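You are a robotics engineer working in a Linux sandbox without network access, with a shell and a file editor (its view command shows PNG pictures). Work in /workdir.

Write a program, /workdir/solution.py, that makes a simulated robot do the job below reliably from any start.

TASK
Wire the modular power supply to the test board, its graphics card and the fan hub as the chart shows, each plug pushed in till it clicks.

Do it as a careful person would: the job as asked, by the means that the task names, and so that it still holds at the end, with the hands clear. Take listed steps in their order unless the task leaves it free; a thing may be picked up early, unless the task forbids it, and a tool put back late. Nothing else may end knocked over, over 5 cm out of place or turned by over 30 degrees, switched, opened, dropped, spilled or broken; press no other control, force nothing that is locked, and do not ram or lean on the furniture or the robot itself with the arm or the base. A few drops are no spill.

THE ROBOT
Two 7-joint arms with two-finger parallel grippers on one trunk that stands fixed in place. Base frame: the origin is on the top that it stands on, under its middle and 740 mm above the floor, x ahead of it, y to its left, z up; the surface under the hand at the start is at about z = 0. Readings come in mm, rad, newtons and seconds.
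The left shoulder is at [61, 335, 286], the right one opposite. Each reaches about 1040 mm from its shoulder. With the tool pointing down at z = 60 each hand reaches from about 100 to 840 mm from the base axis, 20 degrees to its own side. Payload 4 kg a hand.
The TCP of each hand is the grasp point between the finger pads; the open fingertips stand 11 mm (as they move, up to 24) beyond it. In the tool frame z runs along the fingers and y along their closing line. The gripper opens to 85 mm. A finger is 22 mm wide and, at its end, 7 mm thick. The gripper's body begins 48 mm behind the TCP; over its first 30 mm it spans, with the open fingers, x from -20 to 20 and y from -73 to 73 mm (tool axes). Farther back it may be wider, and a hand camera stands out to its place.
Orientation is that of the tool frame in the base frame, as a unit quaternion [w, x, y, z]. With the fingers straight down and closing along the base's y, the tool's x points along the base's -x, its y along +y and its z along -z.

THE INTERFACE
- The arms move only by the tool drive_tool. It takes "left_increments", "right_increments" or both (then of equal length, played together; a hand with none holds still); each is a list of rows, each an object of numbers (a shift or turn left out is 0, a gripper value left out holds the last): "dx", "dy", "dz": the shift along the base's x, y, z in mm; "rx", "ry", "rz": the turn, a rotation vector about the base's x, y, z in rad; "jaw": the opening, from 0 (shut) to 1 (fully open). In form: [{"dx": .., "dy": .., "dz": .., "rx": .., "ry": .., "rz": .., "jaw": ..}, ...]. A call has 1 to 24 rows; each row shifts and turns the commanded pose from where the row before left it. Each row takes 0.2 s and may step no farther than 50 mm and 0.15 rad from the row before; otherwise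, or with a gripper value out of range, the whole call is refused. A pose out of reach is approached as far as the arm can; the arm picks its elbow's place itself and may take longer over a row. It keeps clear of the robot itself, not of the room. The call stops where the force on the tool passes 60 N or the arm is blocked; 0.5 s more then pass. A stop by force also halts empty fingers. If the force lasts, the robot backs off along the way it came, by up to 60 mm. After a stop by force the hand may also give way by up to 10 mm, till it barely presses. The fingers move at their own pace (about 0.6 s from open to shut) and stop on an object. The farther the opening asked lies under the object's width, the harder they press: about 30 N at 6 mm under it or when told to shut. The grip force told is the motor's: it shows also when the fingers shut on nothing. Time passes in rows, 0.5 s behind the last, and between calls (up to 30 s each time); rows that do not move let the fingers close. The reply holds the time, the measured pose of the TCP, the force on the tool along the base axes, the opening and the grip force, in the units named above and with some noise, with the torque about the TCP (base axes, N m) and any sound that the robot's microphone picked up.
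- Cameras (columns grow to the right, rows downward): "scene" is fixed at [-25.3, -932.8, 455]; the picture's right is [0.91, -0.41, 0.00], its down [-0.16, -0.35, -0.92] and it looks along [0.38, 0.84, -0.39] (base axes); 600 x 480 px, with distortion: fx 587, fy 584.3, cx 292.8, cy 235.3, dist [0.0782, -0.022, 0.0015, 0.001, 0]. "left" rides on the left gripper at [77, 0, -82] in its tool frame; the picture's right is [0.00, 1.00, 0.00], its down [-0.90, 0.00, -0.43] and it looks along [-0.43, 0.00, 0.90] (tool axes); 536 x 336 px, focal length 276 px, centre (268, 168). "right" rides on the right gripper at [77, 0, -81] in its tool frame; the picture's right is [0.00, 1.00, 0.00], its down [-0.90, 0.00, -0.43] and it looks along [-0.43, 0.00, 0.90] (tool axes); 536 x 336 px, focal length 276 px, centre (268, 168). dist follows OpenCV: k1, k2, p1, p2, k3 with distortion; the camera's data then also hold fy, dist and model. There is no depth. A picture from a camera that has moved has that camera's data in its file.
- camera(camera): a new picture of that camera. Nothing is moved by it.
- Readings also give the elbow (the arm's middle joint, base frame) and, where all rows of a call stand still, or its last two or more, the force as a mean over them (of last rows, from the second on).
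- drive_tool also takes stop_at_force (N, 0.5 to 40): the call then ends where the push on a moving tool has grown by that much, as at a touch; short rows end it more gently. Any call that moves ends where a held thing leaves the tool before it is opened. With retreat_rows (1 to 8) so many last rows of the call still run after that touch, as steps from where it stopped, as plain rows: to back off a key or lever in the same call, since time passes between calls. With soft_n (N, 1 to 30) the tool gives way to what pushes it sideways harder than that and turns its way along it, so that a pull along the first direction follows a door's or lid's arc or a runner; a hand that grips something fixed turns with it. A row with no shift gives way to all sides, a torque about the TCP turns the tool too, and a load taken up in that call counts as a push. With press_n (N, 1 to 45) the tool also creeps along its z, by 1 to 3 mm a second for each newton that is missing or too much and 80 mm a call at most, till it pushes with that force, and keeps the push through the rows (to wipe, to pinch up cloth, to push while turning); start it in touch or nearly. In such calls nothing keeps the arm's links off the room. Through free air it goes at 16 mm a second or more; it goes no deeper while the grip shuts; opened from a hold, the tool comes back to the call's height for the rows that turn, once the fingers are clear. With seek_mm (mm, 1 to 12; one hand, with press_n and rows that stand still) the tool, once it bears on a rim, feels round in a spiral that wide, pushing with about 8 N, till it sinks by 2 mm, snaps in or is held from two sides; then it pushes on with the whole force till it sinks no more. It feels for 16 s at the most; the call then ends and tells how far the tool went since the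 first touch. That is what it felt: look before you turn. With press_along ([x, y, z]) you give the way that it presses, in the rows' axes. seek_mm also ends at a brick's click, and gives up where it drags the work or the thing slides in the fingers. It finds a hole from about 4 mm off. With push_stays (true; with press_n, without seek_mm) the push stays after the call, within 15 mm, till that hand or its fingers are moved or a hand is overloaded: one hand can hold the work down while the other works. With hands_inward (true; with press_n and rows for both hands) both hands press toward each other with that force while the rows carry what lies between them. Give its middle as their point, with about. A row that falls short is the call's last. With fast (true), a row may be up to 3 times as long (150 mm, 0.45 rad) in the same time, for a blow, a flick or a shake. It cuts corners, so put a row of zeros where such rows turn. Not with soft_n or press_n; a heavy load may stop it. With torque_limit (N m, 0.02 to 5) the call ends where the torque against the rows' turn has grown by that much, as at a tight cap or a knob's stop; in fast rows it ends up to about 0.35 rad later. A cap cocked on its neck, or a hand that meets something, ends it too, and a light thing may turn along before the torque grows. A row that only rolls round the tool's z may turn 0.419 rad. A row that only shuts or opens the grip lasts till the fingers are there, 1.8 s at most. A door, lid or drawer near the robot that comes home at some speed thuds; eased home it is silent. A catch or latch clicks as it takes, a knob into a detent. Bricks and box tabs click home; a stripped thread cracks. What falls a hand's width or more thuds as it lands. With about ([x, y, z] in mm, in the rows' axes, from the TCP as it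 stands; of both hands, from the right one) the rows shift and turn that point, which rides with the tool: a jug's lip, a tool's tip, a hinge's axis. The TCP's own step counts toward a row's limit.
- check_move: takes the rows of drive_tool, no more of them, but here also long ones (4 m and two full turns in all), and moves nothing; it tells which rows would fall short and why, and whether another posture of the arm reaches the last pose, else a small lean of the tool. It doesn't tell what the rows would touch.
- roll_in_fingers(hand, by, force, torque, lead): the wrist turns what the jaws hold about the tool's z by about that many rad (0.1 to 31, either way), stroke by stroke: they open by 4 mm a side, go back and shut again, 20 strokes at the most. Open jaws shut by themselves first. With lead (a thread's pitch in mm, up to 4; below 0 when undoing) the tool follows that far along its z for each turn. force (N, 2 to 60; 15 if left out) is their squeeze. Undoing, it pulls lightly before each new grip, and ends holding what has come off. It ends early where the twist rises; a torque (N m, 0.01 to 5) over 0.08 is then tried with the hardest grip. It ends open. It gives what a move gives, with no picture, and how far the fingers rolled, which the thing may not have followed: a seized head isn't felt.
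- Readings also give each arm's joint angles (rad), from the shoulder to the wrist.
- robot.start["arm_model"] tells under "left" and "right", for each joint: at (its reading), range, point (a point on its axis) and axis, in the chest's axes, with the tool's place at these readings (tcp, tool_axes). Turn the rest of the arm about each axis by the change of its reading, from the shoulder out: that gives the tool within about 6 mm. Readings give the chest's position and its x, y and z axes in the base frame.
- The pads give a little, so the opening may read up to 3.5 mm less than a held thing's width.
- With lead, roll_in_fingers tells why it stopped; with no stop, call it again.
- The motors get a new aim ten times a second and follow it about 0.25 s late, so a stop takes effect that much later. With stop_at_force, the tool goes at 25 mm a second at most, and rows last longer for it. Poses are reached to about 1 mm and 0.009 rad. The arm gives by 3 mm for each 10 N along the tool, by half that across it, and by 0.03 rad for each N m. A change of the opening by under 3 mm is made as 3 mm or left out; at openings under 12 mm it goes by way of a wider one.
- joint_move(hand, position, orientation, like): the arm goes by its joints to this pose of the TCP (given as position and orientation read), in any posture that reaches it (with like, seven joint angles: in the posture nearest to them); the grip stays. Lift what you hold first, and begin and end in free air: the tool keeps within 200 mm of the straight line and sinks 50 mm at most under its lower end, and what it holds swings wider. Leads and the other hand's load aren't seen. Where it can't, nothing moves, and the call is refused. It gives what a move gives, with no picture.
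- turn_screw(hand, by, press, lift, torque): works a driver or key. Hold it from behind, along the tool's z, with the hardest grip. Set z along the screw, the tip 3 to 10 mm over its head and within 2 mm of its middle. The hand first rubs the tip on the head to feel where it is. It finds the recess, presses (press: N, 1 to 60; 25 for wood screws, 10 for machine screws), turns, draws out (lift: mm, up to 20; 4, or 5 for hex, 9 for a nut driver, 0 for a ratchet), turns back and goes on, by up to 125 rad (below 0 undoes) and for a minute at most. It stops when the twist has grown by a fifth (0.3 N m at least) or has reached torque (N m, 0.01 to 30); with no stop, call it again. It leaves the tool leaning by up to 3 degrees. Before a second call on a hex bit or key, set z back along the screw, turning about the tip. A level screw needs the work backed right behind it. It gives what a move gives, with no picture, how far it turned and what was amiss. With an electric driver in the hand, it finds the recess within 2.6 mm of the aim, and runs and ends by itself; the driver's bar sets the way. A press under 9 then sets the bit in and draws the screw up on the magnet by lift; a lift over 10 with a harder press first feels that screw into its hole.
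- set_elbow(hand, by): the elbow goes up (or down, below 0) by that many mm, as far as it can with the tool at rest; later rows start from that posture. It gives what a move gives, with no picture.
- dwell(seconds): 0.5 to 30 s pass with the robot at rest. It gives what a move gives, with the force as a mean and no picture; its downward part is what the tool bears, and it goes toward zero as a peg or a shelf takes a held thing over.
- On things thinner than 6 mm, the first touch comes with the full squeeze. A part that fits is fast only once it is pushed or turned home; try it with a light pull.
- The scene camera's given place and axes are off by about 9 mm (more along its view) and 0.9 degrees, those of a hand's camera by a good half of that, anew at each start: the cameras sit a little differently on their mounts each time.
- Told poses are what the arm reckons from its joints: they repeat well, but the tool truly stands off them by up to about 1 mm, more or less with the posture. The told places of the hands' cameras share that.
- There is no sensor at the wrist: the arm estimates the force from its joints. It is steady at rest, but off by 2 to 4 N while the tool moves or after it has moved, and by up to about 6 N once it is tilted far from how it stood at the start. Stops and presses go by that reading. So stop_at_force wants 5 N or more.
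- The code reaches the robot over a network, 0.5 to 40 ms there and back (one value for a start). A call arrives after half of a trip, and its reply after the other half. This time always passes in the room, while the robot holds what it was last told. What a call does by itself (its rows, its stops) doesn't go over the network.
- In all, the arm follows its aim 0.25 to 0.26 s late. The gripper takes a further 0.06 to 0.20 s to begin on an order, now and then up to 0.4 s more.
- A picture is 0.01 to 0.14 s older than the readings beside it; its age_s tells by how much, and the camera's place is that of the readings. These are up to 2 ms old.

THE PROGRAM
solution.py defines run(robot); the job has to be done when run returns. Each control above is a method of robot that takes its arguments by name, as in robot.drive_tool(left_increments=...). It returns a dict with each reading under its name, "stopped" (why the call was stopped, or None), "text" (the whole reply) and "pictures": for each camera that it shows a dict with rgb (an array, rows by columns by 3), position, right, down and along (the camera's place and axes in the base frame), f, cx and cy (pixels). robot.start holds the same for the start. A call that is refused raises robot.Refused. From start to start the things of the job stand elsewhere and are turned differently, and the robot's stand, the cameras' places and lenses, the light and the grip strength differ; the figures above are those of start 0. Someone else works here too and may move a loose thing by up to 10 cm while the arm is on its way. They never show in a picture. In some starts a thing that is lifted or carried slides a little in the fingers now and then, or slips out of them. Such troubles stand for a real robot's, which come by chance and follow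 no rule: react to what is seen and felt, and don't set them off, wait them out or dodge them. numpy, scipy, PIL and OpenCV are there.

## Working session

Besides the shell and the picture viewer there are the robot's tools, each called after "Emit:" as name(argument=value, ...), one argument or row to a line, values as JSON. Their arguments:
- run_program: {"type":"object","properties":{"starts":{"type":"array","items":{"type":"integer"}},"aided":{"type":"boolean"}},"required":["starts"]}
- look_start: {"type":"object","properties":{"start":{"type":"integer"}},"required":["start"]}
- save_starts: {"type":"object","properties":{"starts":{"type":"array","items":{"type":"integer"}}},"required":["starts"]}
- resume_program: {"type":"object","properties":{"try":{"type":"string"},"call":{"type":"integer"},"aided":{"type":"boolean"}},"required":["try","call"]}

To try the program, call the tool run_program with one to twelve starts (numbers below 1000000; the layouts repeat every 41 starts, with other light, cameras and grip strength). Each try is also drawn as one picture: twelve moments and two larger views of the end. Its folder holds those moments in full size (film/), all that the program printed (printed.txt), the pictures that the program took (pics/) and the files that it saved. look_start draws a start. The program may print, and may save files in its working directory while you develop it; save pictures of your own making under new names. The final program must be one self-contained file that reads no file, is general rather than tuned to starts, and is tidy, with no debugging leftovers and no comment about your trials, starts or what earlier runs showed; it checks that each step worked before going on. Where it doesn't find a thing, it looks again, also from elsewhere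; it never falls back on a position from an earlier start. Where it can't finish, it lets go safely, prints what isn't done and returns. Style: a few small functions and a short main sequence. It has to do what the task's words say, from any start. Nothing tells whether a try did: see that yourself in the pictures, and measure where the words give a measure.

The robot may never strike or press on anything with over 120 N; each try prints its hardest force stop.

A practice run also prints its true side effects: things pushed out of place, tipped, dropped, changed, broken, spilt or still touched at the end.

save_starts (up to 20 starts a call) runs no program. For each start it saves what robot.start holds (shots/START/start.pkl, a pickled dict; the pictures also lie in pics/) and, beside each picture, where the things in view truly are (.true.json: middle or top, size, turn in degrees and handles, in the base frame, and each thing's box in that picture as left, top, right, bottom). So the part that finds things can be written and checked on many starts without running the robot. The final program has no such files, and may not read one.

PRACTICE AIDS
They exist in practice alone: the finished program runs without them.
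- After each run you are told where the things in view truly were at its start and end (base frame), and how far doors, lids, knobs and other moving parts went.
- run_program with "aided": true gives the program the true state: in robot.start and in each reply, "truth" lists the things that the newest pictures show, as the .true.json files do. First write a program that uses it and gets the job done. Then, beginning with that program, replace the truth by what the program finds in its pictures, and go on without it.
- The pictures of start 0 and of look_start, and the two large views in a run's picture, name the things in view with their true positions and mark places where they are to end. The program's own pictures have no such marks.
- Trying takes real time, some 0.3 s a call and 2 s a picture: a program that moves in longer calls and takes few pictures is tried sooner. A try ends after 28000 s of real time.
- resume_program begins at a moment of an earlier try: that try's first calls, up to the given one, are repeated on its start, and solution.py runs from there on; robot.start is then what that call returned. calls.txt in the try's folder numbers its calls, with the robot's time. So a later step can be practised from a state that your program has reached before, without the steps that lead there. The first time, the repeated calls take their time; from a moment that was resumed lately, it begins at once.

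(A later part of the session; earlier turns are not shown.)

```bash
cd /workdir && cat p8_act.py; cat dbg.py; cat xf.py
```

```text
# ---------------------------------------------------------------- handling plugs

WIRING = (('black', 'power supply'), ('black', 'test board'), ('blue', 'power supply'), ('blue', 'fan hub'),
          ('white', 'test board'), ('white', 'power supply'), ('red', 'test board'), ('red', 'power supply'))
ATTEMPTS = 10
SQUARE, ASKEW = np.array([[2.5, 0.7, 2.5, 1, 8, 1], [2.5, 1, 2.5, 8, 8, 8]])
HOPS = [(0, 0), (0, 1.8), (0, -1.8), (0, 3.6), (0, -3.6)] + [(y, z) for z in (0, 1.8, -1.8) for y in (2, -2)] + [(0, 5.4), (0, -5.4)]


def depth(job, P):
    """How far a plug's nose reaches past the socket's rim."""
    return (inv(job.socket) @ P)[0, 3] + 9.5


def close_on(arm, grip, plug, held):
    """Shuts the jaws on a plug or its lead. They bring it to the pose `held`, unless they catch it by its edges."""
    extra = arm.jaws(grip.width - 12) - grip.width
    if not -4 - 3 * (grip.kind == 'flat') < extra < 4.5:
        arm.jaws(grip.width + 2 * PLAY)
        raise Trouble('the jaws missed the plug')
    doubt = ASKEW if extra > 0.9 else SQUARE
    arm.grip = Record(pose=inv(plug if doubt is ASKEW else held) @ arm.tool, width=arm.width, kind=grip.kind, doubt=doubt)


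def release(arm):
    arm.jaws(arm.grip.width + 2 * PLAY)
    arm.grip = None


def check_hold(arm):
    if arm.width < max(arm.grip.width - 4.5, 1):
        raise Trouble('the plug slipped out of the fingers')


def gauge(job, arm, views, wider=1):
    """Corrects the grip by how the plug is seen to sit in the fingers."""
    check_hold(arm)
    arm.grip.pose = inv(refit(job.colour, views, arm.plug, wider * arm.grip.doubt)) @ arm.tool


def slip_in(arm, grip, held):
    """Comes at a lying plug from before its nose, parting the leads beside it with the fingers. Tells whether the hand got there."""
    rear = apply(grip.pose, [(x, 0, tip(grip.width) - z) for x in span(11) for z in (0, 16)])[:, 0].min()
    before = held @ ahead(14 - rear)
    if grip.kind == 'lead' or abs(held[2, 0]) > 0.3 or grip_costs(arm.cell, [grip], before, -1)[0] >= BLOCKED:
        return False
    tool = before @ grip.pose @ back(tip(0) - tip(grip.width) + 0.5)
    arm.shift(poised(held @ grip.pose, 25))
    arm.jaws(2)
    arm.shift(poised(tool, 22))
    if not arm.ease(tool):
        return False
    arm.jaws(grip.width + 2 * PLAY)
    return arm.ease(held @ grip.pose)


def pick(cell, job, finds):
    """Takes the first of the plugs found that a hand can get at, off the table or out of the socket. Returns the arm that holds it."""
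    choice = next(filter(None, (plan_pick(cell, job, plugs, views) for plugs, views in finds)), None)
    if choice is None:
        job.vain_searches += 1
        raise Trouble('no loose plug was found that a hand can get at')
    arm, grip, job.near, job.hinge = choice.arm, choice.grip, choice.plug[:3, 3], apply(choice.plug, [-100, 0, 0])
    print(' pick', choice.use, arm.name, grip.kind, grip.lean, round(grip.pose[0, 3]), six(choice.plug), round(choice.total))  # dbg
    job.tried.append((grip.kind, choice.held @ grip.pose))
    arm.other.retire()
    arm.jaws(grip.width + 2 * PLAY)
    arm.reach(poised(choice.held @ grip.pose, 60), choice.postures[0])
    arm.shift(poised(choice.held @ grip.pose, 25))
    seen = refit(job.colour, views := [arm.see()], choice.plug, [0.8, 0.8, 0.4, 2, 2, 2])
    if np.dot(quality(PLUGS[job.colour], views, seen), [4, 1]) < -0.05:
        raise Trouble('the plug is no longer there')
    plug, held = (pose(change(choice.plug, seen)[0]) @ P for P in (choice.plug, choice.held))
    arm.shift(poised(held @ grip.pose, 15))
    if not (arm.ease(held @ grip.pose) or slip_in(arm, grip, held)):
        raise Trouble('something is in the way of the fingers')
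    close_on(arm, grip, plug, held)
    if at_socket(job, plug):
        arm.jog(-26 * job.socket[:3, 0], 10)
        cell.sounds.pop()  # This plug is meant to come out.
    else:
        arm.shift(raised(arm.tool, 50 if grip.kind == 'lead' else 25), 10)
    check_hold(arm)
    return arm


def hand_over(job, giver):
    """Passes the plug to the other hand and returns that arm."""
    taker, plan = giver.other, plan_handover(job, giver, giver.grip, giver.plug, giver.joints, 150)
    if plan.cost >= BLOCKED:
        raise Trouble('the plug must be taken anew')
    print(' handover', round(plan.cost), six(plan.place))  # dbg
    giver.follow(*route(giver.cell, giver.plug, plan.place) @ giver.grip.pose)
    check_hold(giver)
    taker.jaws(WIDTH[job.colour] + 3 * PLAY)
    taker.reach(standoff(plan.tool), plan.posture)
    for gap in (25, 12):
        gauge(job, giver, [giver.see(), taker.see()])
        take, P = choose_take(job, giver), giver.plug
        taker.shift(P @ take.pose @ back(gap))
    print('  take', take.lean, take.pose[:3, 0].round(1), round(take.front), hands_apart(giver.grip, [take]).round(1))  # dbg
    away = P @ ahead(12) @ giver.grip.pose @ back(20)
    if not taker.ease(P @ take.pose):
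        raise Trouble('something is in the way of the fingers')
    close_on(taker, take, P, P)
    release(giver)
    giver.shift(away)
    giver.withdraw()
    giver.retire()
    check_hold(taker)
    return taker


def bring(job, arm):
    """Carries the held plug before its socket."""
    _, *way, last = approach(arm.cell, arm.plug, job.socket) @ arm.grip.pose
    arm.follow(*way, then=[last])


def line_up(job, arm, helped):
    """Measures how the held plug stands to the socket; if `helped` or in doubt, also from the side with the other hand's camera."""
    socket, views, expected = job.socket, [arm.see()], arm.plug
    side = socket[:3, 1] * np.sign(socket[:3, 1] @ (arm.other.shoulder - socket[:3, 3]))
    if helped:
        with suppress(Trouble):
            views.append(arm.other.look(apply(socket, [(-38, 0, 0), (-26, 0, 0), (-10, 0, 0), (-1, 0, 0)]), 185, side + 0.2 * socket[:3, 2] + [0, 0, 0.35]))
    sockets = [locate_socket(job, arm, view) for view in views]
    job.socket = sockets[0]
    print('  sockets', *[six(inv(arm.cell.socket(job)) @ T)[:3] for T in sockets])  # dbg
    views = [view.among(arm.cell.known(), job.socket @ inv(T)) for view, T in zip(views, sockets)]
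    gauge(job, arm, views, 1 + helped / 2)
    note('ready', job.colour, arm.plug)  # dbg
    surprise = norm(apply(arm.plug, CORNERS[job.colour]) - apply(expected, CORNERS[job.colour]), axis=1).max()
    if not helped and (surprise > 3.2 or np.dot(quality(PLUGS[job.colour], views, arm.plug), [1, 0.3]) < 0.19):
        print('  doubt', round(surprise, 1))  # dbg
        arm.grip.pose = inv(expected) @ arm.tool
        line_up(job, arm, True)
    elif grip_costs(arm.cell, [arm.grip], job.socket @ ahead(-3), -5)[0] >= BLOCKED:
        raise Trouble('the plug has turned in the fingers')


def unload(arm, idle):
    """Gives way until the hand bears no more than `idle`."""
    for _ in range(8):
        if norm(arm.force - idle) < 4:
            break
        arm.jog(0.4 * (arm.force - idle), 1)


def clicked(job, arm):
    return arm.cell.heard('snap', job.since) > 0


def press(job, arm, forces, travel=8, **options):
    """Pushes towards the socket with one force after the other, until the click is heard or the hand has gone too far."""
    start = arm.tool
    for force in forces:
        if not clicked(job, arm) and norm(change(start, arm.tool)[0]) < travel:
            arm.drive([{}] * 7, press_n=force, press_along=job.socket[:3, 0].tolist(), **options)


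def aim(job, arm, deep, y=0, z=0):
    """The tool's pose that puts the plug's nose so deep into the socket, at an offset across it."""
    return job.socket @ pose([deep - 9.5, y, z]) @ arm.grip.pose


def back_off(job, arm, deep):
    """Draws the plug straight back till its nose is less deep than that. The arm first gives up the push that is in it."""
    for _ in range(3):
        if depth(job, arm.plug) > deep:
            arm.shift(pose((deep - 7 - depth(job, arm.plug)) * job.socket[:3, 0]) @ arm.tool)


def feel_rim(job, arm, y):
    """The depth at which the plug meets the socket's rim, at an offset across it."""
    back_off(job, arm, -7)
    arm.shift(aim(job, arm, -9, y))
    arm.shift(aim(job, arm, 8, y), 1.5, 6)
    press(job, arm, [12])
    print(' rim', round(depth(job, arm.plug), 1))  # dbg
    return depth(job, arm.plug)


def enter(job, arm):
    """Feels for the socket's mouth at small offsets. Returns the tool's pose from which the plug's nose went in, or None."""
    rim = feel_rim(job, arm, 4.2)
    if abs(rim) > 2.8 and not clicked(job, arm):
        rim = min(rim, feel_rim(job, arm, -4.2), key=abs)
    for y, z in HOPS * int(abs(rim) < 8):
        check_hold(arm)
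        if clicked(job, arm):
            break
        back_off(job, arm, rim - 1.5)
        for _ in range(2):
            arm.shift(aim(job, arm, rim - 2.5, y, z))
        entry = arm.tool
        press(job, arm, [12])
        print(' hop', y, z, round(depth(job, arm.plug) - rim, 1), (inv(job.socket) @ arm.plug)[1:3, 3].round(1))  # dbg
        if 1.3 < depth(job, arm.plug) - rim < 7.5:
            press(job, arm, [20], soft_n=3)
            if depth(job, arm.plug) - rim > 3.3:
                return entry
    return arm.tool if clicked(job, arm) else None


def push_home(job, arm, entry):
    """Pushes harder. Where that tilts the plug, so that the hand drifts from where it entered, the plug is steered straight again."""
    axis, _, across = job.socket[:3, :3].T
    deep, drift = depth(job, arm.plug), lambda: change(entry, arm.tool)[0] @ across
    press(job, arm, [26], soft_n=3)
    tilt = np.sign(drift()) * (abs(drift()) > 2)
    for force in (26, 26, 26, 31) if tilt else [31]:
        if clicked(job, arm) or depth(job, arm.plug) > deep + 6:
            break
        if tilt * drift() > 0:
            print(' steer', round(drift(), 1))  # dbg
            arm.jog(-3 * tilt * across, 6, press_n=5, press_along=axis.tolist())
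        press(job, arm, [force])


def is_caught(job, arm):
    """Whether the plug's nose sticks in the socket, so that the hand cannot follow a nudge to either side."""
    check_hold(arm)
    places = []
    for nudge_by in (4, -8, 4):
        arm.jog(nudge_by * job.socket[:3, 1], 3)
        places.append(arm.tool[:3, 3] @ job.socket[:3, 1])
    print(' caught', round(np.ptp(places), 1))  # dbg
    return np.ptp(places) < 4.2


def push_from_behind(job, arm):
    """Pushes a plug that sticks in its socket home, with the corners of the fingers against the middle of its back."""
    held, wide, rear = inv(job.socket) @ arm.tool, arm.grip.width, np.clip(depth(job, arm.plug), 3, 6) - 22.7
    width, lean = max(wide - 16, WIRE[job.colour] + 2), np.degrees(np.arctan2(held[0, 2], -held[2, 2]))
    tool = leaning(np.clip((lean + 90) % 360 - 90, 10, 170)) @ (HALF_TURN if held[1, 1] > 0 else pose())
    tool = pose([0, 0, 2 * np.sign(tool[2, 2])]) @ tool @ pose([-11 * np.sign(tool[0, 0]), 0, -tip(width)])
    release(arm)
    arm.shift(job.socket @ ahead(rear - 8) @ tool)
    arm.jaws(width)
    idle = arm.force
    arm.shift(job.socket @ ahead(rear - 5) @ tool)
    arm.shift(job.socket @ ahead(-11) @ tool, 1.5, 6)
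    d = [(inv(job.socket) @ arm.tool @ inv(tool))[0, 3] + 22.7]  # dbg
    press(job, arm, (20, 27, 33, 39, 45, 45), 14, soft_n=3)
    print(' wedge', np.round(d + [(inv(job.socket) @ arm.tool @ inv(tool))[0, 3] + 22.7], 1), arm.cell.heard('snap', job.since))  # dbg
    unload(arm, idle)
    arm.jaws(wide + 2 * PLAY)


def insert(job, arm):
    """Finds the socket's mouth with the held plug and pushes the plug in till it clicks."""
    job.since = len(arm.cell.sounds)
    for tries in range(3):
        line_up(job, arm, helped=tries > 0)
        idle = arm.force
        if (entry := enter(job, arm)) is not None:
            push_home(job, arm, entry)
            print(' depth', round(depth(job, arm.plug), 1), clicked(job, arm))  # dbg
            unload(arm, idle)
            likely_in = job.socket[2, 0] > -0.5 and norm(change(entry, aim(job, arm, 0))[0] @ job.socket[:3, 1:3]) < 3
            if clicked(job, arm) or (likely_in or tries == 2) and is_caught(job, arm):
                break
        back_off(job, arm, -13)
        arm.shift(aim(job, arm, -20))
    else:
        raise Trouble('the plug did not find the socket')
    if clicked(job, arm):
        release(arm)
    else:
        press(job, arm, [15])
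        unload(arm, idle)
        arm.other.retire()
        push_from_behind(job, arm)
    if not clicked(job, arm):
        raise Trouble('the plug did not click')


def lay_down(job, arm):
    """Sets the held plug down on a free place or, if there is no way to one, on whatever is under it."""
    for _ in range(3):
        job.near = arm.plug[:3, 3]
        check_hold(arm)
        with suppress(Trouble):
            if at_socket(job, arm.plug):
                back_off(job, arm, -13)
            *way, last = plan_lay_down(job, arm)
            arm.follow(*way)
            break
    else:
        last = raised(arm.tool, 12 - arm.plug[2, 3])
    job.near = arm.plug[:3, 3]
    print(' laid', six(last @ inv(arm.grip.pose)))  # dbg
    arm.shift(last, 3, 8)


def free_hands(cell, job):
    """Lays down what the hands still hold and brings the arms to their waiting places, the idle one first."""
    for arm in sorted(cell.arms, key=lambda arm: (arm.grip is not None, -arm.width)):
        if arm.grip:
            with suppress(Trouble):
                lay_down(job, arm)
        for attempt in range(3):
            with suppress(Trouble):
                if arm.grip:
                    release(arm)
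                if attempt or arm.room(apply(arm.tool, arm.fingers)).min() < 45 or arm.width < 10:
                    arm.jaws(max(arm.width, 25))
                    arm.withdraw()
                arm.retire()
                break


def prepare(cell, job):
    """Looks at the job's socket and works out the grips that suit it."""
    job.views = measure_fixture(cell, job)
    job.socket = cell.socket(job)
    job.anchor = next((T for (_, colour), (T, _) in cell.seated.items() if colour == job.colour), None)
    job.takes, job.arms = socket_grips(cell, job), cell.arms


def connect(cell, job):
    """One attempt to put a plug of the job's lead into the job's socket."""
    prepare(cell, job)
    stuck, job.since = plug_in_socket(job, job.views) if job.since else None, 0
    if job.anchor is not None and job.attempts == 1:
        job.near = (job.home + job.anchor[:3, 3]) / 2 * [1, 1, 0]
    arm = pick(cell, job, find_plugs(cell, job) if stuck is None else [([stuck], job.views)])
    if plan_direct(job, arm, arm.grip, arm.plug, arm.joints) >= BLOCKED:
        arm = hand_over(job, arm)
    bring(job, arm)
    insert(job, arm)
    cell.seated[job.fixture, job.colour] = cell.socket(job), plug_parts(job.colour)
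    print(f'ok {job.colour[:3]}-{job.fixture[0]}')  # dbg


def lift_clear(cell, job):
    """Unplugs the job's plug and lifts its whole lead over to the free table, to bring the other plug within reach."""
    del cell.seated[job.fixture, job.colour]
    prepare(cell, job)
    seated, arm = [([job.socket], job.views)], cell.take_turn(job.home)
    job.views, job.arms = [arm.look(job.home, 370, UP)], [arm]
    pick(cell, job, seated)
    top, aside = plan_lift(job, arm)
    if arm.shift(top, force=12)['stopped']:
        raise Trouble('the lead is caught')
    arm.follow(aside)
    job.hinge = arm.plug[:3, 3]


def check_seats(cell, jobs, count):
    """Looks at the jobs' plugs in turn, till so many are found that have come out of their sockets."""
    for job in jobs:
        if count > 0 and (seat := cell.seated.pop((job.fixture, job.colour), None)):
            with suppress(Trouble):
                print(' CHECK', job.colour, job.fixture, count)  # dbg
                views = measure_fixture(cell, job, 1.1)
                job.socket = cell.socket(job)
                P = plug_in_socket(job, views)
                if count < 9 and (P is None or depth(job, P) < 6):
                    print(f'the {job.colour} plug came out of the {job.fixture}')
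                    count, job.near = count - 1, job.socket[:3, 3]
                    continue
            cell.seated[job.fixture, job.colour] = seat


def attempt(cell, step, job, jobs):
    """Tries a step, clears the hands, and looks for any plug that was heard coming out meanwhile."""
    since, job.attempts = len(cell.sounds), job.attempts + 1
    print(' JOB', job.colour, job.fixture, job.attempts - 1, step.__name__)  # dbg
    try:
        step(cell, job)
    except Trouble as trouble:
        print(f'{job.colour} plug, {job.fixture}: {trouble}')
    free_hands(cell, job)
    nearest = sorted(jobs, key=lambda other: (other.colour != job.colour, other is not job, other.fixture != job.fixture))
    check_seats(cell, nearest, cell.heard('pop', since))


def work_on(cell, job, jobs):
    """Tries a job once. A lead that is wired is looked over; one whose loose end keeps failing is laid out anew."""
    mate = next(other for other in jobs if other.colour == job.colour and other is not job)
    attempt(cell, connect, job, jobs)
    job.failures += not cell.done(job)
    if cell.done(job) and cell.done(mate) and not job.checked:
        job.checked = mate.checked = True
        check_seats(cell, [job, mate], 99)
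        free_hands(cell, job)
    elif cell.done(mate) and not cell.done(job) and job.failures + 2 * job.vain_searches >= 6:
        attempt(cell, lift_clear, mate, jobs)
        job.failures, job.vain_searches, job.near = 0, 0, mate.near


def run(robot):
    cell, jobs = Cell(robot), []
    for colour, fixture in WIRING:
        home = np.array([330., 300 if colour in ('white', 'red') else -300, 0])
        jobs.append(Record(colour=colour, fixture=fixture, home=home, near=home, tried=[], attempts=0, failures=0, vain_searches=0, since=0, checked=False))
    try:
        survey(cell)
        while due := [job for job in jobs if not cell.done(job) and job.attempts < ATTEMPTS]:
            work_on(cell, max(due, key=lambda job: job.since), jobs)
    except Trouble as trouble:
        print(trouble)
    for job in jobs:
        if not cell.done(job):
            print(f'Not done: the {job.colour} plug is not in the {job.fixture}.')

import re, pickle, time, traceback, warnings
warnings.filterwarnings('ignore')
class Logger:
    """development wrapper: logs each call, saves pictures with readings and truth"""
    def __init__(self, robot):
        self.r, self.start, self.Refused, self.last, self.n, self.k = robot, robot.start, robot.Refused, robot.start, 0, 0
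        self.truth = robot.start.get('truth'); self.alltruth = {}; self.cell = None; self.notes = []
    def refresh(self, cam):
        self.camera(camera=cam); return ''
    def record(self, name, kw, r):
        slim = lambda r: r and {k: v for k, v in r.items() if k not in ('pictures', 'arm_model', 'truth')}
        with open('calls.pkl', 'ab') as f: pickle.dump((self.k, name, kw, slim(self.last), slim(r)), f)
    def state(self):
        c = self.cell
        return c and dict(things=dict(c.things), seated=dict(c.seated), keep_out=list(c.keep_out), lens={a.name: a.lens for a in c.arms}, tint={a.name: a.tint for a in c.arms}, rest={a.name: a.rest for a in c.arms}, grip={a.name: a.grip for a in c.arms}, call=self.k)
    def __getattr__(self, name):
        def f(**kw):
            self.k += 1
            try:
                r = getattr(self.r, name)(**kw)
            except self.r.Refused as e:
                self.record(name, kw, None); print(f'    #{self.k} REFUSED', name, str(e)[:300]); raise
            if name != 'camera': self.record(name, kw, r)
            if name == 'camera':
                pickle.dump(dict(cam=kw['camera'], pic=r['pictures'][kw['camera']], reading={k: v for k, v in self.last.items() if k not in ('pictures', 'arm_model')}, truth=r.get('truth'), state=self.state()), open(f'snap_{self.n:03d}.pkl', 'wb'))
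                self.truth = r.get('truth')
                for nm in {t['name'] for t in self.truth or []}: self.alltruth[nm] = [t for t in self.truth if t['name'] == nm]
                print(f'    #{self.k} snap {self.n} {kw["camera"]}'); self.n += 1
                return r
            self.last = r
            h = kw.get('hand') or ('left' if 'left_increments' in kw else 'right')
            opts = {k: (np.round(v, 2).tolist() if k == 'press_along' else v) for k, v in kw.items() if k not in ('hand', 'position', 'orientation', 'like') and not k.endswith('increments')}
            extra = {k: v for k, v in r.items() if not k.startswith(('left', 'right', 'chest', 'stop', 'hardest')) and k not in ('t', 'text', 'pictures', 'truth')}
            if name == 'joint_move':
                print(f'    #{self.k} jm', h[0], r['t'], r[h + '_position'], 'e', round(float(norm(np.subtract(r[h + '_position'], kw['position']))), 1), 'q', np.round(r[h + '_joint angles'], 1).tolist(), 'dq', round(float(np.abs(np.subtract(r[h + '_joint angles'], kw['like'])).max()), 2), 'F', r[h + '_contact_force'], 'w', r[h + '_width'], (r['stopped'] or '')[:200], extra or '')
            else:
                print(f'    #{self.k} dr', h[0], r['t'], r[h + '_position'], 'F', r[h + '_contact_force'], 'T', r[h + '_ft_torque'], 'w', r[h + '_width'], r[h + '_gripper_force'], opts or '', (r['stopped'] or '')[:110], extra or '')
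            return r
        return f

def six(T): return np.r_[T[:3, 3], np.degrees(Rot.from_matrix(T[:3, :3]).as_rotvec())].round(1)
np.set_printoptions(suppress=True, precision=2, linewidth=200, legacy='1.25')
def note(what, colour, P, *more):
    ts = [t for t in LOG.truth or [] if t['name'].startswith(colour) and 'plug' in t['name']]
    c = apply(P, [-8.8, 0, 1.8]); txt = ''
    if ts:
        t = min(ts, key=lambda t: norm(c - t['centre']))
        txt = f"| truth-est {((t['centre'] - c) @ P[:3, :3]).round(1)} yaw {t['yaw'] + 90} tilt {t['tilt']} z {t['foot_top_z']}"
    ypr = Rot.from_matrix(P[:3, :3]).as_euler('ZYX', degrees=True).round().astype(int)
    print(' ', what, colour, P[:3, 3].round(1), ypr, *more, txt)
    LOG.notes.append((LOG.n - 1, what, colour, P)); pickle.dump(LOG.notes, open('notes.pkl', 'wb'))
_init = Cell.__init__
def _hook(self, robot):
    _init(self, robot); robot.cell = self
Cell.__init__ = _hook
def restore(robot, state):
    robot.start.setdefault('pictures', {}).update({n: dict(position=[0, 0, 0], right=[1, 0, 0], down=[0, 1, 0], along=[0, 0, 1]) for n in ('left', 'right')})
    cell = Cell(robot); cell.things, cell.seated, cell.keep_out = dict(state['things']), dict(state['seated']), list(state['keep_out'])
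    for a in cell.arms:
        a.lens, a.tint, a.rest, a.grip = state['lens'][a.name], state['tint'][a.name], state.get('rest', {}).get(a.name, a.joints), state.get('grip', {}).get(a.name)
    return cell
_attempt = attempt
def attempt(cell, step, job, jobs):
    if job.attempts >= 9: raise Trouble('abort')
    _attempt(cell, step, job, jobs)
_run = run
def run(robot):
    global LOG
    import sys
    out = sys.stdout
    sys.stdout = open('log.txt', 'w', buffering=1)
    LOG = Logger(robot)
    try:
        _run(LOG)
    except Exception:
        print(traceback.format_exc())
    sys.stdout.close(); sys.stdout = out
    text = open('log.txt').read()
    print(text.count('\nok '), 'ok;', text.count("'pop"), 'pops;', '; '.join(re.sub(r'^(...)\w* plug, (.).*?: (the )?', r'\1-\2:', l)[:36] for l in text.split('\n') if l and not l.startswith((' ', 'ok', 'bench', 'Not')))[-300:])

_work_on = work_on
def work_on(cell, job, jobs):
    if not hasattr(cell, 'forced'):
        r = np.random.default_rng(int(abs(sum(cell.robot.start['left_position'])) * 10))
        cell.forced = list(r.permutation(['black', 'blue', 'blue', 'white', 'white', 'red', 'red', 'red'])[:2]); print(' forced', cell.forced)
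    _work_on(cell, job, jobs)
    if job.colour in cell.forced and cell.done(job):
        cell.forced = [c for c in cell.forced if c != job.colour]
        attempt(cell, lift_clear, job, jobs)
```

```bash
cd /workdir && cat p3_vision.py p4_things.py; cat lib.py lg2.sh f.sh at.sh ms.py t87.py t79.py mk.sh; ls runs | tail -30
```

```text
# ---------------------------------------------------------------- seeing

# Log ratios red/green and blue/green and log brightness, each against the mat: means, then spreads.
COLOURS = {'black': ([0.3, -0.1, -1.1], [0.13, 0.08, 0.35]), 'blue': ([-0.08, 0.43, -0.8], [0.16, 0.12, 0.4]),
           'white': ([0.3, -0.16, 0.0], [0.09, 0.06, 0.33]), 'red': ([1.35, -0.1, -1.1], [0.3, 0.13, 0.45]),
           'yellow': ([0.55, -0.8, -0.2], [0.15, 0.25, 0.45]), 'green': ([-0.05, -0.5, -0.4], [0.15, 0.13, 0.35]),
           'mat': ([0, 0, -0.2], [0.05, 0.04, 0.4]), 'wire': None, 'any': ([0, 0, 0], [9, 9, 9])}


def box(colour, x, y, z):
    return Record(colour=colour, low=np.array([min(x), min(y), min(z)], float), high=np.array([max(x), max(y), max(z)], float))


def ray_hits(origin, ways, part):
    """How many times its own length each ray goes till it enters a box; infinite where it misses."""
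    ways = 1 / (ways + np.float32(1e-9))
    a, b = (part.low - origin).astype('f') * ways, (part.high - origin).astype('f') * ways
    near, far = np.minimum(a, b), np.maximum(a, b)
    near, far = np.maximum(np.maximum(near[..., 0], near[..., 1]), near[..., 2]), np.minimum(np.minimum(far[..., 0], far[..., 1]), far[..., 2])
    return np.where((near < far) & (near > 0), near, np.inf)


class Shape:
    """A thing made of boxes, sampled along the rims of its faces and all over them, as far as `reach` from its origin."""

    def __init__(self, parts, step, reach=np.inf):
        self.parts, self.colours = parts, sorted({part.colour for part in parts})
        rows = []
        for part, (k, i, j), side in itertools.product(parts, ((0, 1, 2), (1, 2, 0), (2, 0, 1)), (0, 1)):
            size, e = part.high - part.low, np.eye(3)
            corner, normal = part.low + side * size * e[k], (2 * side - 1) * e[k]
            spread = lambda axis, gap: (np.arange(n := int(np.ceil(size[axis] / gap))) + 0.5)[:, None] / n * size * e[axis]
            tail = lambda along, area: [*along, *normal, area, self.colours.index(part.colour)]
            for a, b in ((i, j), (j, i)):
                line = spread(a, step)
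                rows += [[*(corner + p + end * size * e[b]), *tail(size * e[a] / len(line), 0)] for p in line for end in (0, 1)]
            if part.colour != 'any':
                grid = (spread(i, 1.3 * step)[:, None] + spread(j, 1.3 * step)).reshape(-1, 3)
                rows += [[*(corner + p), *tail([0, 0, 0], size[i] * size[j] / len(grid))] for p in grid]
        rows = np.array(rows, 'f')
        rows = rows[norm(rows[:, :3], axis=1) < reach]
        rows = rows[np.all([box_gap(rows[:, :3] + 0.1 * rows[:, 6:9], part.low, part.high) > -0.01 for part in parts], 0)]
        self.points, self.along, self.normals, self.areas, self.layers = rows[:, :3], rows[:, 3:6], rows[:, 6:9], rows[:, 9], rows[:, 10]
        self.middle = self.points.mean(0)

    def facing(self, eyes):
        """How squarely each sample is seen from each eye; zero where it is turned away or hidden."""
        ways = (self.points - eyes[:, None]).astype('f')
        clear = np.all([ray_hits(eyes[:, None], ways, part) > 0.999 for part in self.parts], 0)
        return np.maximum(-(unit(ways) * self.normals).sum(-1), 0) * clear


class View:
    """A picture, ready for shapes to be held against it. `known` lists the poses and boxes of what else is in it."""

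    def __init__(self, picture, camera, tint, known=()):
        self.picture, self.camera, self.tint, self.maps = picture, camera, tint, (None,)
        self.focus, self.centre = picture['f'], (picture['cx'], picture['cy'])
        image = cv2.GaussianBlur(picture['rgb'].astype('f'), (0, 0), 0.7)
        self.tones = tones(image) - np.r_[tint, 0].astype('f')
        mat = norm(self.tones[..., :2], axis=-1) < 0.1
        self.tones[..., 2] -= np.median(self.tones[..., 2][mat]) if mat.mean() > 0.04 else np.percentile(self.tones[..., 2], 75)
        dx, dy = cv2.Scharr(image, -1, 1, 0) / 32, cv2.Scharr(image, -1, 0, 1) / 32
        edges = np.dstack([(dy * dy - dx * dx).mean(2), -2 * (dx * dy).mean(2)])
        self.edges = edges / (cv2.dilate(norm(edges, axis=2), np.ones((5, 5))) + (1 + 0.015 * image.mean(2)) ** 2)[..., None]
        v, u = np.mgrid[0.5:mat.shape[0]:2, 0.5:mat.shape[1]:2]
        rays = np.dstack([(u - self.centre[0]) / self.focus, (v - self.centre[1]) / self.focus, np.ones_like(u)]) @ camera[:3, :3].T
        depth, behind = np.full(u.shape, 1e4, 'f'), np.full(u.shape, -1, np.int8)
        for T, parts in known:
            eye, ways = apply(inv(T), camera[:3, 3]), (rays @ T[:3, :3]).astype('f')
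            for part in parts:
                hits = ray_hits(eye, ways, part)
                behind[hits < depth] = list(COLOURS).index(part.colour)
                depth = np.minimum(depth, hits)
        self.depth, self.behind = (grid.repeat(2, 0).repeat(2, 1) for grid in (depth, behind))

    def among(self, known, correction=pose()):
        return View(self.picture, correction @ self.camera, self.tint, known)

    def likeness(self, colour):
        mean, spread = np.array(COLOURS[colour], 'f')
        return np.tanh(2 - (self.tones - mean) ** 2 @ spread ** -2 / 3)

    def evidence(self, colour):
        """From -1 to 1, how much each pixel speaks for a new thing of that colour. A known thing that may look so explains it away."""
        if colour == 'wire':
            return -self.likeness('mat') * (self.behind < 0)
        if isinstance(colour, tuple):
            return np.max([self.likeness(strand) for strand in colour], 0)
        explained = np.isin(self.behind, [list(COLOURS).index(name) for name in (colour, 'any')])
        return np.minimum(self.likeness(colour), 1 - explained).astype('f')

    def glance(self, colour, points, blur):
        """The evidence for a colour around points, and which of them are in sight."""
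        x, y, z = apply(inv(self.camera), points).T
        u, v = (np.round(k / np.maximum(z, 1) * self.focus + centre).astype(int) for k, centre in zip((x, y), self.centre))
        inside = (u >= 0) & (u < self.depth.shape[1]) & (v >= 0) & (v < self.depth.shape[0]) & (z > 1)
        seen = self.layers([colour], round(blur * self.focus / np.median(z[inside]) if inside.any() else 0, 1))[v * inside, u * inside]
        return seen[:, 2], inside & (z < seen[:, 3] + 3)

    def layers(self, colours, blur):
        """Blurred maps of edges, colour and depth, one under the other for the colours."""
        if self.maps[0] != (colours, blur):
            soft = lambda image: cv2.GaussianBlur(image, (0, 0), blur) if blur else image
            edges = soft(self.edges) * np.float32(np.hypot(1, blur))
            self.maps = (colours, blur), np.vstack([np.dstack([edges, soft(self.evidence(colour)), self.depth]) for colour in colours])
        return self.maps[1]

    def score(self, shape, poses, blur):
        """How well the shape matches at groups of near poses (groups, n, 4, 4): by edges, by colour, and the most these could be."""
        local = (inv(self.camera) @ poses).astype('f')
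        facing = shape.facing(inv(local[:, 0])[:, :3, 3])
        used = facing.any(0) | (np.arange(len(shape.areas)) == 0)
        facing, areas, layers = facing[:, None, used], shape.areas[used], shape.layers[used]
        x, y, z = np.moveaxis(local[..., :3, :3] @ shape.points[used].T + local[..., :3, 3:], 2, 0)
        tx, ty, tz = np.moveaxis(local[..., :3, :3] @ shape.along[used].T, 2, 0)
        far = np.median(z)
        z = np.maximum(z, 1)
        x, y = x / z, y / z
        tx, ty = tx - x * tz, ty - y * tz
        u, v = x * self.focus + self.centre[0], y * self.focus + self.centre[1]
        height, width = self.depth.shape
        pixels = round(2 * blur * self.focus / max(far, 60)) / 2
        maps = self.layers(shape.colours, pixels)
        seen = cv2.remap(maps, u.reshape(-1, len(areas)), (v + layers * height).reshape(-1, len(areas)), cv2.INTER_LINEAR).reshape(*u.shape, 4)
        shown = (u > 0) & (u < width - 1) & (v > 0) & (v < height - 1) & (z < seen[..., 3] + 3)
        length = np.sqrt(tx * tx + ty * ty) + np.float32(1e-6)
        rims, faces = shown * np.minimum(5 * facing, 1), shown * facing * areas
        return np.stack([(rims * (seen[..., 0] * (tx * tx - ty * ty) + seen[..., 1] * 2 * tx * ty) / length).sum(-1), (faces * seen[..., 2]).sum(-1),
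                         (rims * length).sum(-1), faces.sum(-1)])


def told(picture):
    return pose(picture['position'], np.stack([picture[k] for k in ('right', 'down', 'along')], 1))


def tones(image):
    red, green, blue = np.moveaxis(np.log(image + np.float32(6)), -1, 0)
    return np.dstack([red - green, blue - green, green])


def mat_tint(rgb):
    """The commonest colour in a picture of the mat."""
    ratios = tones(cv2.blur(rgb.astype('f'), (5, 5)))[..., :2].reshape(-1, 2)[::7]
    ratios = ratios[ratios[:, 1] - ratios[:, 0] > np.median(ratios[:, 1] - ratios[:, 0])]
    return np.median(ratios, 0)


def nudge(steps, pivot):
    """Poses that shift by steps[..., :3] and turn by steps[..., 3:] degrees about a pivot."""
    axes = Rot.from_rotvec(steps[..., 3:].reshape(-1, 3), degrees=True).as_matrix().reshape(*steps.shape[:-1], 3, 3)
    return pose(steps[..., :3] + pivot - axes @ pivot, axes)


def fit(shape, views, seeds, spread, blurs, penalty=lambda poses: 0, most=16, keep=1):
    """Climbs from seed poses to those where the shape matches best, by ever smaller random steps, one round for each blur."""
    seeds, spread = np.reshape(seeds, (-1, 4, 4)), np.array(spread, float)

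    def worth(poses, blur, weights=(1, 0.15, 0, 0)):
        return np.tensordot(weights, sum(view.score(shape, poses, blur) for view in views), 1) - penalty(poses)
    counts = np.geomspace(min(len(seeds), most), min(keep, len(seeds)), len(blurs)).round().astype(int)
    for blur, count in zip(blurs, counts):
        if count < len(seeds):
            seeds = seeds[np.argsort(-worth(seeds[:, None], blur)[:, 0])[:count]]
        steps = random.normal(size=(count, int(np.clip(400 / count, 12, 60)), 6)) * spread * (blur + 0.15)
        steps = np.concatenate([0 * steps[:, :1], steps, -steps], 1)
        ranks = np.argsort(np.argsort(-worth(seeds[:, None] @ nudge(steps, shape.middle), blur)))
        weights = 0.6 ** (ranks * 25 / steps.shape[1])
        seeds = seeds @ nudge((weights[..., None] * steps).sum(1) / weights.sum(1)[:, None], shape.middle)
    worths = worth(seeds[:, None], 0, (1, 0.3, -0.2, 0))[:, 0]  # In the end, edges that are due but missing count against a pose.
    return seeds[np.argsort(-worths)], np.sort(worths)[::-1]


def fading(first, rounds):
    return np.geomspace(first + 0.1, 0.1, rounds) - 0.1


def straying(expected, spread, views=()):
    """A penalty on poses for lying off an expected one, whose doubt is `spread` (mm and degrees along its axes).

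    A single view tells little of distance, so a shift along its line of sight counts much more."""
    sight = 5 / max(spread[:3]) * unit(apply(inv(expected), views[0].camera[:3, 3])) if len(views) == 1 else np.zeros(3)

    def penalty(poses):
        off = inv(expected) @ poses
        spin = Rot.from_matrix(off[..., :3, :3].reshape(-1, 3, 3)).as_rotvec(degrees=True).reshape(*off.shape[:-2], 3)
        return ((np.concatenate([off[..., :3, 3], spin], -1) / spread) ** 2).sum(-1) + (off[..., :3, 3] @ sight) ** 2
    return penalty


# ---------------------------------------------------------------- the things of the job

WIDTH = {'black': 52.4, 'blue': 22.6, 'white': 18.8, 'red': 14.6}
LEAD = {'black': 335, 'blue': 335, 'white': 430, 'red': 430}
WIRE = {'black': 12, 'blue': 6, 'white': 8, 'red': 7}
STRANDS = {'black': ('red', 'yellow'), 'blue': ('blue',), 'white': ('yellow',), 'red': ('red',)}
NOSE = {'black': 3.9, 'blue': 2.2, 'white': 3.9, 'red': 3.9}


def span(half):
    return -half, half


def pads(width):
    return [box('any', span(11), side * (width / 2 + np.array(layer)), (tip(width) - 37.2, tip(width)))
            for side in (-1, 1) for layer in ((0.15, 1.6), (1.6, 6.75))]


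def hand_parts(width):
    links = [box('any', span(x), (side * width / 2, side * (width / 2 + y)), (-60, tip(width) - z))
             for side in (-1, 1) for x, y, z in ((8, 15, 8), (14, 24, 37))]
    return pads(width) + links + [box('any', span(14), span(73), (-80, -32)), box('any', span(40), span(45), (-300, -75))]


def plug_parts(colour):
    half = WIDTH[colour] / 2
    pins = [y + np.array(span(1.7)) for y in (-7.7, -2.6, 2.6, 7.7)] if colour == 'blue' else [span(half - 1.35)]
    return [box(colour, (-13.2, 0), span(half), span(5)), box(colour, (-13.6, 7), span(2.9), (7.4, 8.6)), box('wire', (-34, -13.2), span(2), span(2)),
            *[box(colour, (0, 9.8), y, span(NOSE[colour] - 0.15)) for y in pins]]


def socket_parts(colour):
    half, high = WIDTH[colour] / 2 + 0.5, NOSE[colour] + 1.8
    return [box(colour, (0, 13), span(half), span(high)), box('any', (-0.05, 0), span(half - 1.5), span(high - 1.5)),
            box('yellow', (1.5, 4.1), span(3.1), (high, high + 1.4))]


def carried(T, parts):
    """Boxes moved by a pose that turns by right angles only."""
    return [box(part.colour, *apply(T, [part.low, part.high]).T) for part in parts]


def upright(x, y, z, lug):
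    return pose([x, y, z], turn('ZY', lug, 90))


# Each fixture with its place on the bench, as seen from the power supply; its largest parts come first.
FIXTURES = {
    'power supply': Record(
        place=pose([0, 0, 0]),
        sockets={'black': pose([-83.3, 35.3, 30]), 'blue': pose([-83.3, -40.8, 30]), 'white': pose([-83.3, 35.3, 63.8]), 'red': pose([-83.3, -40.8, 63.8])},
        parts=[box('black', span(70), span(74.5), (0, 85))]),
    'test board': Record(
        place=pose([-151, 215.5, 0]),
        sockets={'black': upright(36, -76.3, 32.5, -90), 'white': upright(101, 44.5, 32.5, 0), 'red': upright(-59.5, -60.6, 116.5, 180)},
        parts=[box('white', span(127.5), span(101.6), (0, 8)), box('black', span(114), span(88), (8, 19.5)), box('black', (-70, -53), (-80.5, 60), (26, 103.4)),
               box('any', (-34, 98), (-45.4, -41.6), (19.5, 51.5)), box('black', (-5, 65), (-28, 42), (19.5, 58.6)), box('any', (-53, -51), (-80.5, 95), (19.5, 104.6)),
               box('any', (-72, -52), (95, 96.5), (19.5, 105)), box('any', (-20, 60), (68, 96), (19.5, 50)), box('white', (85, 100), (72, 92), (19.5, 46))]),
    'fan hub': Record(
        place=pose([-241, 0, 0]),
        sockets={'blue': upright(6, 0, 26, 0)},
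        parts=[box('black', span(21.2), span(35.2), (0, 12)), box('green', span(19), span(33), (12, 13)), box('white', span(11.5), span(57.5), (0, 2))]
        + [box('white', (-15.3, -10.9), (y - 5, y + 5), (13, 18.6)) for y in (-24, -8, 8, 24)]),
}
BENCH = [part for fixture in FIXTURES.values() for part in carried(fixture.place, fixture.parts[:3])]
for fixture in FIXTURES.values():
    fixture.parts += [part for colour, T in fixture.sockets.items() for part in carried(T, socket_parts(colour))]
BLACK_LOOP = [box('any', (-172, -142), (35, 70), (30, 60)), box('any', (-170, -138), (70, 180), (42, 90)), box('any', (-156, -108), (130, 180), (60, 124))]
WALLS = [box('any', (230, 400), span(2000), (0, 2000)), box('any', span(2000), (730, 900), (0, 2000))]
CHART, CHART_LEAN = [box('any', (0, 100), span(235), (0, 305))], pose(axes=turn('y', 29))
CHART_FOOT = [box('white', (0, 14), span(210), (0, 0.5)), box('mat', (-14, 0), span(210), (0, 0.4))]
UNSEEN = [box('any', (120, 800), span(800), (0, 125)), box('any', (400, 800), (-150, 800), (0, 270)), box('any', (590, 800), span(800), (0, 2000)),
          box('any', span(800), (480, 800), (0, 2000))]
import pickle, glob, time, sys
for _p in ('p1_head.py','p2_arm.py','p3_vision.py','p4_things.py','p5_cell.py','p6_plugs.py','p7_plan.py','p8_act.py'):
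    try: exec(open('/workdir/'+_p).read())
    except FileNotFoundError: pass
from mont import mont
np.set_printoptions(suppress=True, precision=2, linewidth=200)
def snap(run, n):
    return pickle.load(open(glob.glob(f'/workdir/runs/{run}/snap_{n:03d}.pkl' if isinstance(n,int) else f'/workdir/runs/{run}/snap_{n}.pkl')[0], 'rb'))
def tool_of(s, cam=None):
    cam=cam or s['cam']; r=s['reading']
    return pose(r[cam+'_position'], Rot.from_quat(np.roll(r[cam+'_orientation'],-1)).as_matrix())
def six(T): return np.r_[T[:3,3], np.degrees(Rot.from_matrix(T[:3,:3]).as_rotvec())]
def project(view,P):
    q=apply(inv(view.camera),np.atleast_2d(P)); return q[:,:2]/q[:,2:]*view.focus+view.centre
def draw(view, items, centre=None, half=60, s=4, gamma=0.7, hw=None):
    """items: (shape, T[, colour])"""
    c=project(view, centre)[0] if centre is not None else np.array(view.centre)
    hw=hw or half
    M=np.array([[s,0,(hw-c[0])*s],[0,s,(half-c[1])*s]],float)
    im=cv2.warpAffine(view.picture['rgb'],M,(int(2*hw*s),int(2*half*s)),flags=cv2.INTER_CUBIC)
    im=(255*(im/255.)**gamma).astype(np.uint8)
    for it in items:
        sh,T=it[:2]; col=it[2] if len(it)>2 else (0,255,0)
        f=sh.facing(apply(inv(T),view.camera[:3,3])[None])[0]
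        m=(f>0.02)&(sh.areas==0)
        for p in project(view,apply(T,sh.points[m])):
            q=(M@np.r_[p,1]).round().astype(int)
            if abs(q).max()<1e4: cv2.circle(im,tuple(int(k) for k in q),1,col,-1)
    return im
ST=[0,3,5,9,12,14,17,20,21,25,26,38]
def calib(snaps):
    views=[View(s['pic'],inv(tool_of(s))@told(s['pic']),(0,0)) for s in snaps]
    w=snaps[0]['reading'][snaps[0]['cam']+'_width']
    seeds=nudge(random.normal(size=(400,6))*[4,4,6,0,0,0],np.zeros(3))
    P,W=fit(Shape(pads(w),2.),views,seeds,[1,1,1,.2,.2,.2],fading(1.5,24),straying(np.eye(4),[6,6,6,.4,.4,.4]))
    return inv(views[0].camera)@inv(P[0])@views[0].camera
def truth_pose(t):
    R=turn('z',t['yaw']+90); return pose(np.array(t['centre'])+R@[9,0,-2],R)
def mkview(s,M,tint,known=()):
    return View(s['pic'],told(s['pic'])@M,tint,[(tool_of(s,c),hand_parts(s['reading'][c+'_width'])) for c in ('left','right')]+list(known))
def snaps(run):
    return [pickle.load(open(f,'rb')) for f in sorted(glob.glob(f'/workdir/runs/{run}/snap_[0-9]*.pkl'))]
def tags(run):
    d={}
    for l in open(f'/workdir/runs/{run}/log.txt'):
        if l.startswith(' TAG'): d.setdefault(l.split()[1],[]).append(int(l.split()[2]))
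    return d
RUNS=["014_start3","015_start9","015_start12","015_start17","015_start25"]
def tune(parts, obs, step=1., rng=2., rounds=2, skip=(), sym=()):
    """obs: list of (view, T). coordinate search on the bounds of each box"""
    def score(ps):
        sh=Shape(ps,step); return sum(v.score(sh,T[None,None],0.15)[0].item() for v,T in obs)
    for r in range(rounds):
        for i,p in enumerate(parts):
            for side in ('low','high'):
                for k in range(3):
                    if (i,side,k) in skip: continue
                    a=getattr(p,side); x0=a[k]; ds=np.linspace(-rng,rng,9)/(1+r*1.5); sc=[]
                    for d in ds:
                        a[k]=x0+d; sc.append(score(parts) if (p.high>p.low).all() else -1e9)
                    a[k]=x0+ds[np.argmax(np.array(sc)-1e-3*abs(ds)*sc[4])]
    for p in parts: print(p.colour,np.c_[p.low,p.high].round(1).tolist())
class FakeCell(Cell):
    def __init__(self, things): self.things=things
def rview(s, state=None):
    st=state or s['state']; T=tool_of(s)
    return View(s['pic'],T@st['lens'][s['cam']],st['tint'][s['cam']],[t for n,t in st['things'].items() if n not in('unseen','walls')]+list(st.get('seated',{}).values())+[(tool_of(s,c),hand_parts(s['reading'][c+'_width'])) for c in ('left','right')])
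def note(*a): pass
six=lambda T: np.r_[T[:3,3], np.degrees(Rot.from_matrix(T[:3,:3]).as_rotvec())]
def calls(run):
    with open(f'/workdir/runs/{run}/calls.pkl','rb') as f:
        while True:
            try: yield pickle.load(f)
            except EOFError: return
#!/bin/bash
grep -E '^ (pick|depth|laid|JOB|handover|hop|wedge|rim|caught)|^  (ready|in sock)|^[a-zA-Z]|'"'pop" runs/$1/log.txt | sed -E 's/^  ready [a-z]+ \[[^]]*\] \[[^]]*\] +\| truth-est/  rdy/; s/ z \[.*//; s/^ +(#[0-9]+).*pop.*/ POP\1/; s/ +/ /g; s/pick ([a-z]+) ([a-z])[a-z]+ ([a-z]+ -?[0-9]+) -?[0-9]+ \[.*\]/\1 \2 \3/; s/(handover [0-9]+) .*/\1/; s/ hop [-0-9.]+ [-0-9.]+ ([-0-9.]+) \[.*/~\1/; s/ yaw / y/; s/ tilt / t/; s/\.0 t/ t/; s/^(...)[a-z]* plug, (.)[a-z ]*: (the )?/XX \1-\2 /; s/ in socket\? ([-0-9.]+) \[ *([-0-9.]+).*/ in?\1,\2/; s/laid \[ *([-0-9]+)[.0-9]* ([-0-9]+).*/laid \1 \2/; s/True/T/; s/False/F/; s/depth /d/' | awk '/^ JOB/{printf "\n"; next} /^~/{printf "%s", $0; next} {printf " |%s", substr($0,1,60)}' | sed 's/| /|/g; s/\[ /[/g'; echo
#!/bin/bash
# f.sh RUN pattern before after [width]
L=runs/$1/log.txt; n=$(grep -n -m1 -- "$2" $L | cut -d: -f1); sed -n "$((n-$3)),$((n+$4))p" $L | sed -E "s/ T \[[^]]*\]//; s/, /,/g; s/'head pan[^]]*\],?//; s/ q \[[^]]*\]//; s/,'press_along': \[[^]]*\]//; s/stopped in row ([0-9]+) \((left|right) hand\): /STOP\1 /; s/the force on the tool changed by as much as was asked[^{]*/touch/; s/stop_at_force/saf/; s/^ +//" | grep -v "^option" | cut -c1-${5:-160}
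#!/bin/bash
# at.sh RUN "JOB text" from-pattern [to-pattern] [width]
awk -v j=" JOB $2" 'index($0,j)==1{f=1;next} /^ JOB/{f=0} f' runs/$1/log.txt | grep -v '^  option' | sed -n "/$3/,/${4:-NEVER}/p" | sed -E "s/, 'press_along': \[[^]]*\]//; s/stopped in row ([0-9]+) \((left|right) hand\): /STOP\1 /; s/the force on the tool changed by as much as was asked[^{]*/touch/; s/^ +//; s/, /,/g; s/ T \[[^]]*\]//; s/ q \[[^]]*\]//; s/'//g; s/ +/ /g; s/stop_at_force/saf/" | cut -c1-${5:-150}
import sys
exec(open('/workdir/lib.py').read())
run=sys.argv[1]; ns=eval(sys.argv[2]); cols=int(sys.argv[3]); sc=float(sys.argv[4]) if len(sys.argv)>4 else 1
ims=[]
for n in ns:
    im=(255*(snap(run,n)['pic']['rgb']/255.)**0.75).astype(np.uint8); im=cv2.resize(im,None,fx=sc,fy=sc,interpolation=cv2.INTER_AREA)
    cv2.putText(im,str(n),(3,14),0,.5,(255,255,0),1); ims.append(im)
mont(ims,cols,'/workdir/v/a.png')
exec(open('/workdir/lib.py').read())
# crops round a point: t87.py RUN "[snaps]" x,y,z half_mm cols
run,ns,p,half,cols=sys.argv[1],eval(sys.argv[2]),np.array(eval(sys.argv[3]),float),float(sys.argv[4]),int(sys.argv[5]); ims=[]
for n in ns:
    v=rview(snap(run,n)); z=apply(inv(v.camera),p)[2]; h=half*276/z
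    im=draw(v,[],p,h,170/h,0.65); cv2.putText(im,str(n),(3,14),0,.5,(255,255,0),1); ims.append(im)
mont(ims,cols,'/workdir/v/a.png')
exec(open('/workdir/lib.py').read())
# follow the true place of seated plugs through a run
for run in sys.argv[2:]:
    last=None
    for f in sorted(glob.glob(f'runs/{run}/snap_[0-9]*.pkl')):
        s=pickle.load(open(f,'rb')); st=s['state']
        if not st or 'test board' not in st['things']: continue
        colour,fx=sys.argv[1].split(',')
        S=st['things'][fx][0]@FIXTURES[fx].sockets[colour]
        for t in s['truth'] or []:
            if t['name'].startswith(colour) and 'plug' in t['name'] and norm(t['centre']-S[:3,3])<25:
                now=(t['centre'],t['yaw'],t['tilt'])
                if now!=last: print(run,f[-7:-4],st['call'],*now,len(st['seated']))
                last=now
#!/bin/bash
cat "$@" > solution.py
040_start144
040_start146
040_start148
040_start151
040_start159
040_start160
040_start162
041_start135
042_start166
042_start167
042_start168
042_start170
042_start171
042_start172
042_start174
042_start176
042_start185
042_start189
042_start192
042_start203
043_start205
043_start216
043_start218
043_start219
043_start220
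043_start221
043_start222
043_start223
043_start225
043_start243
```

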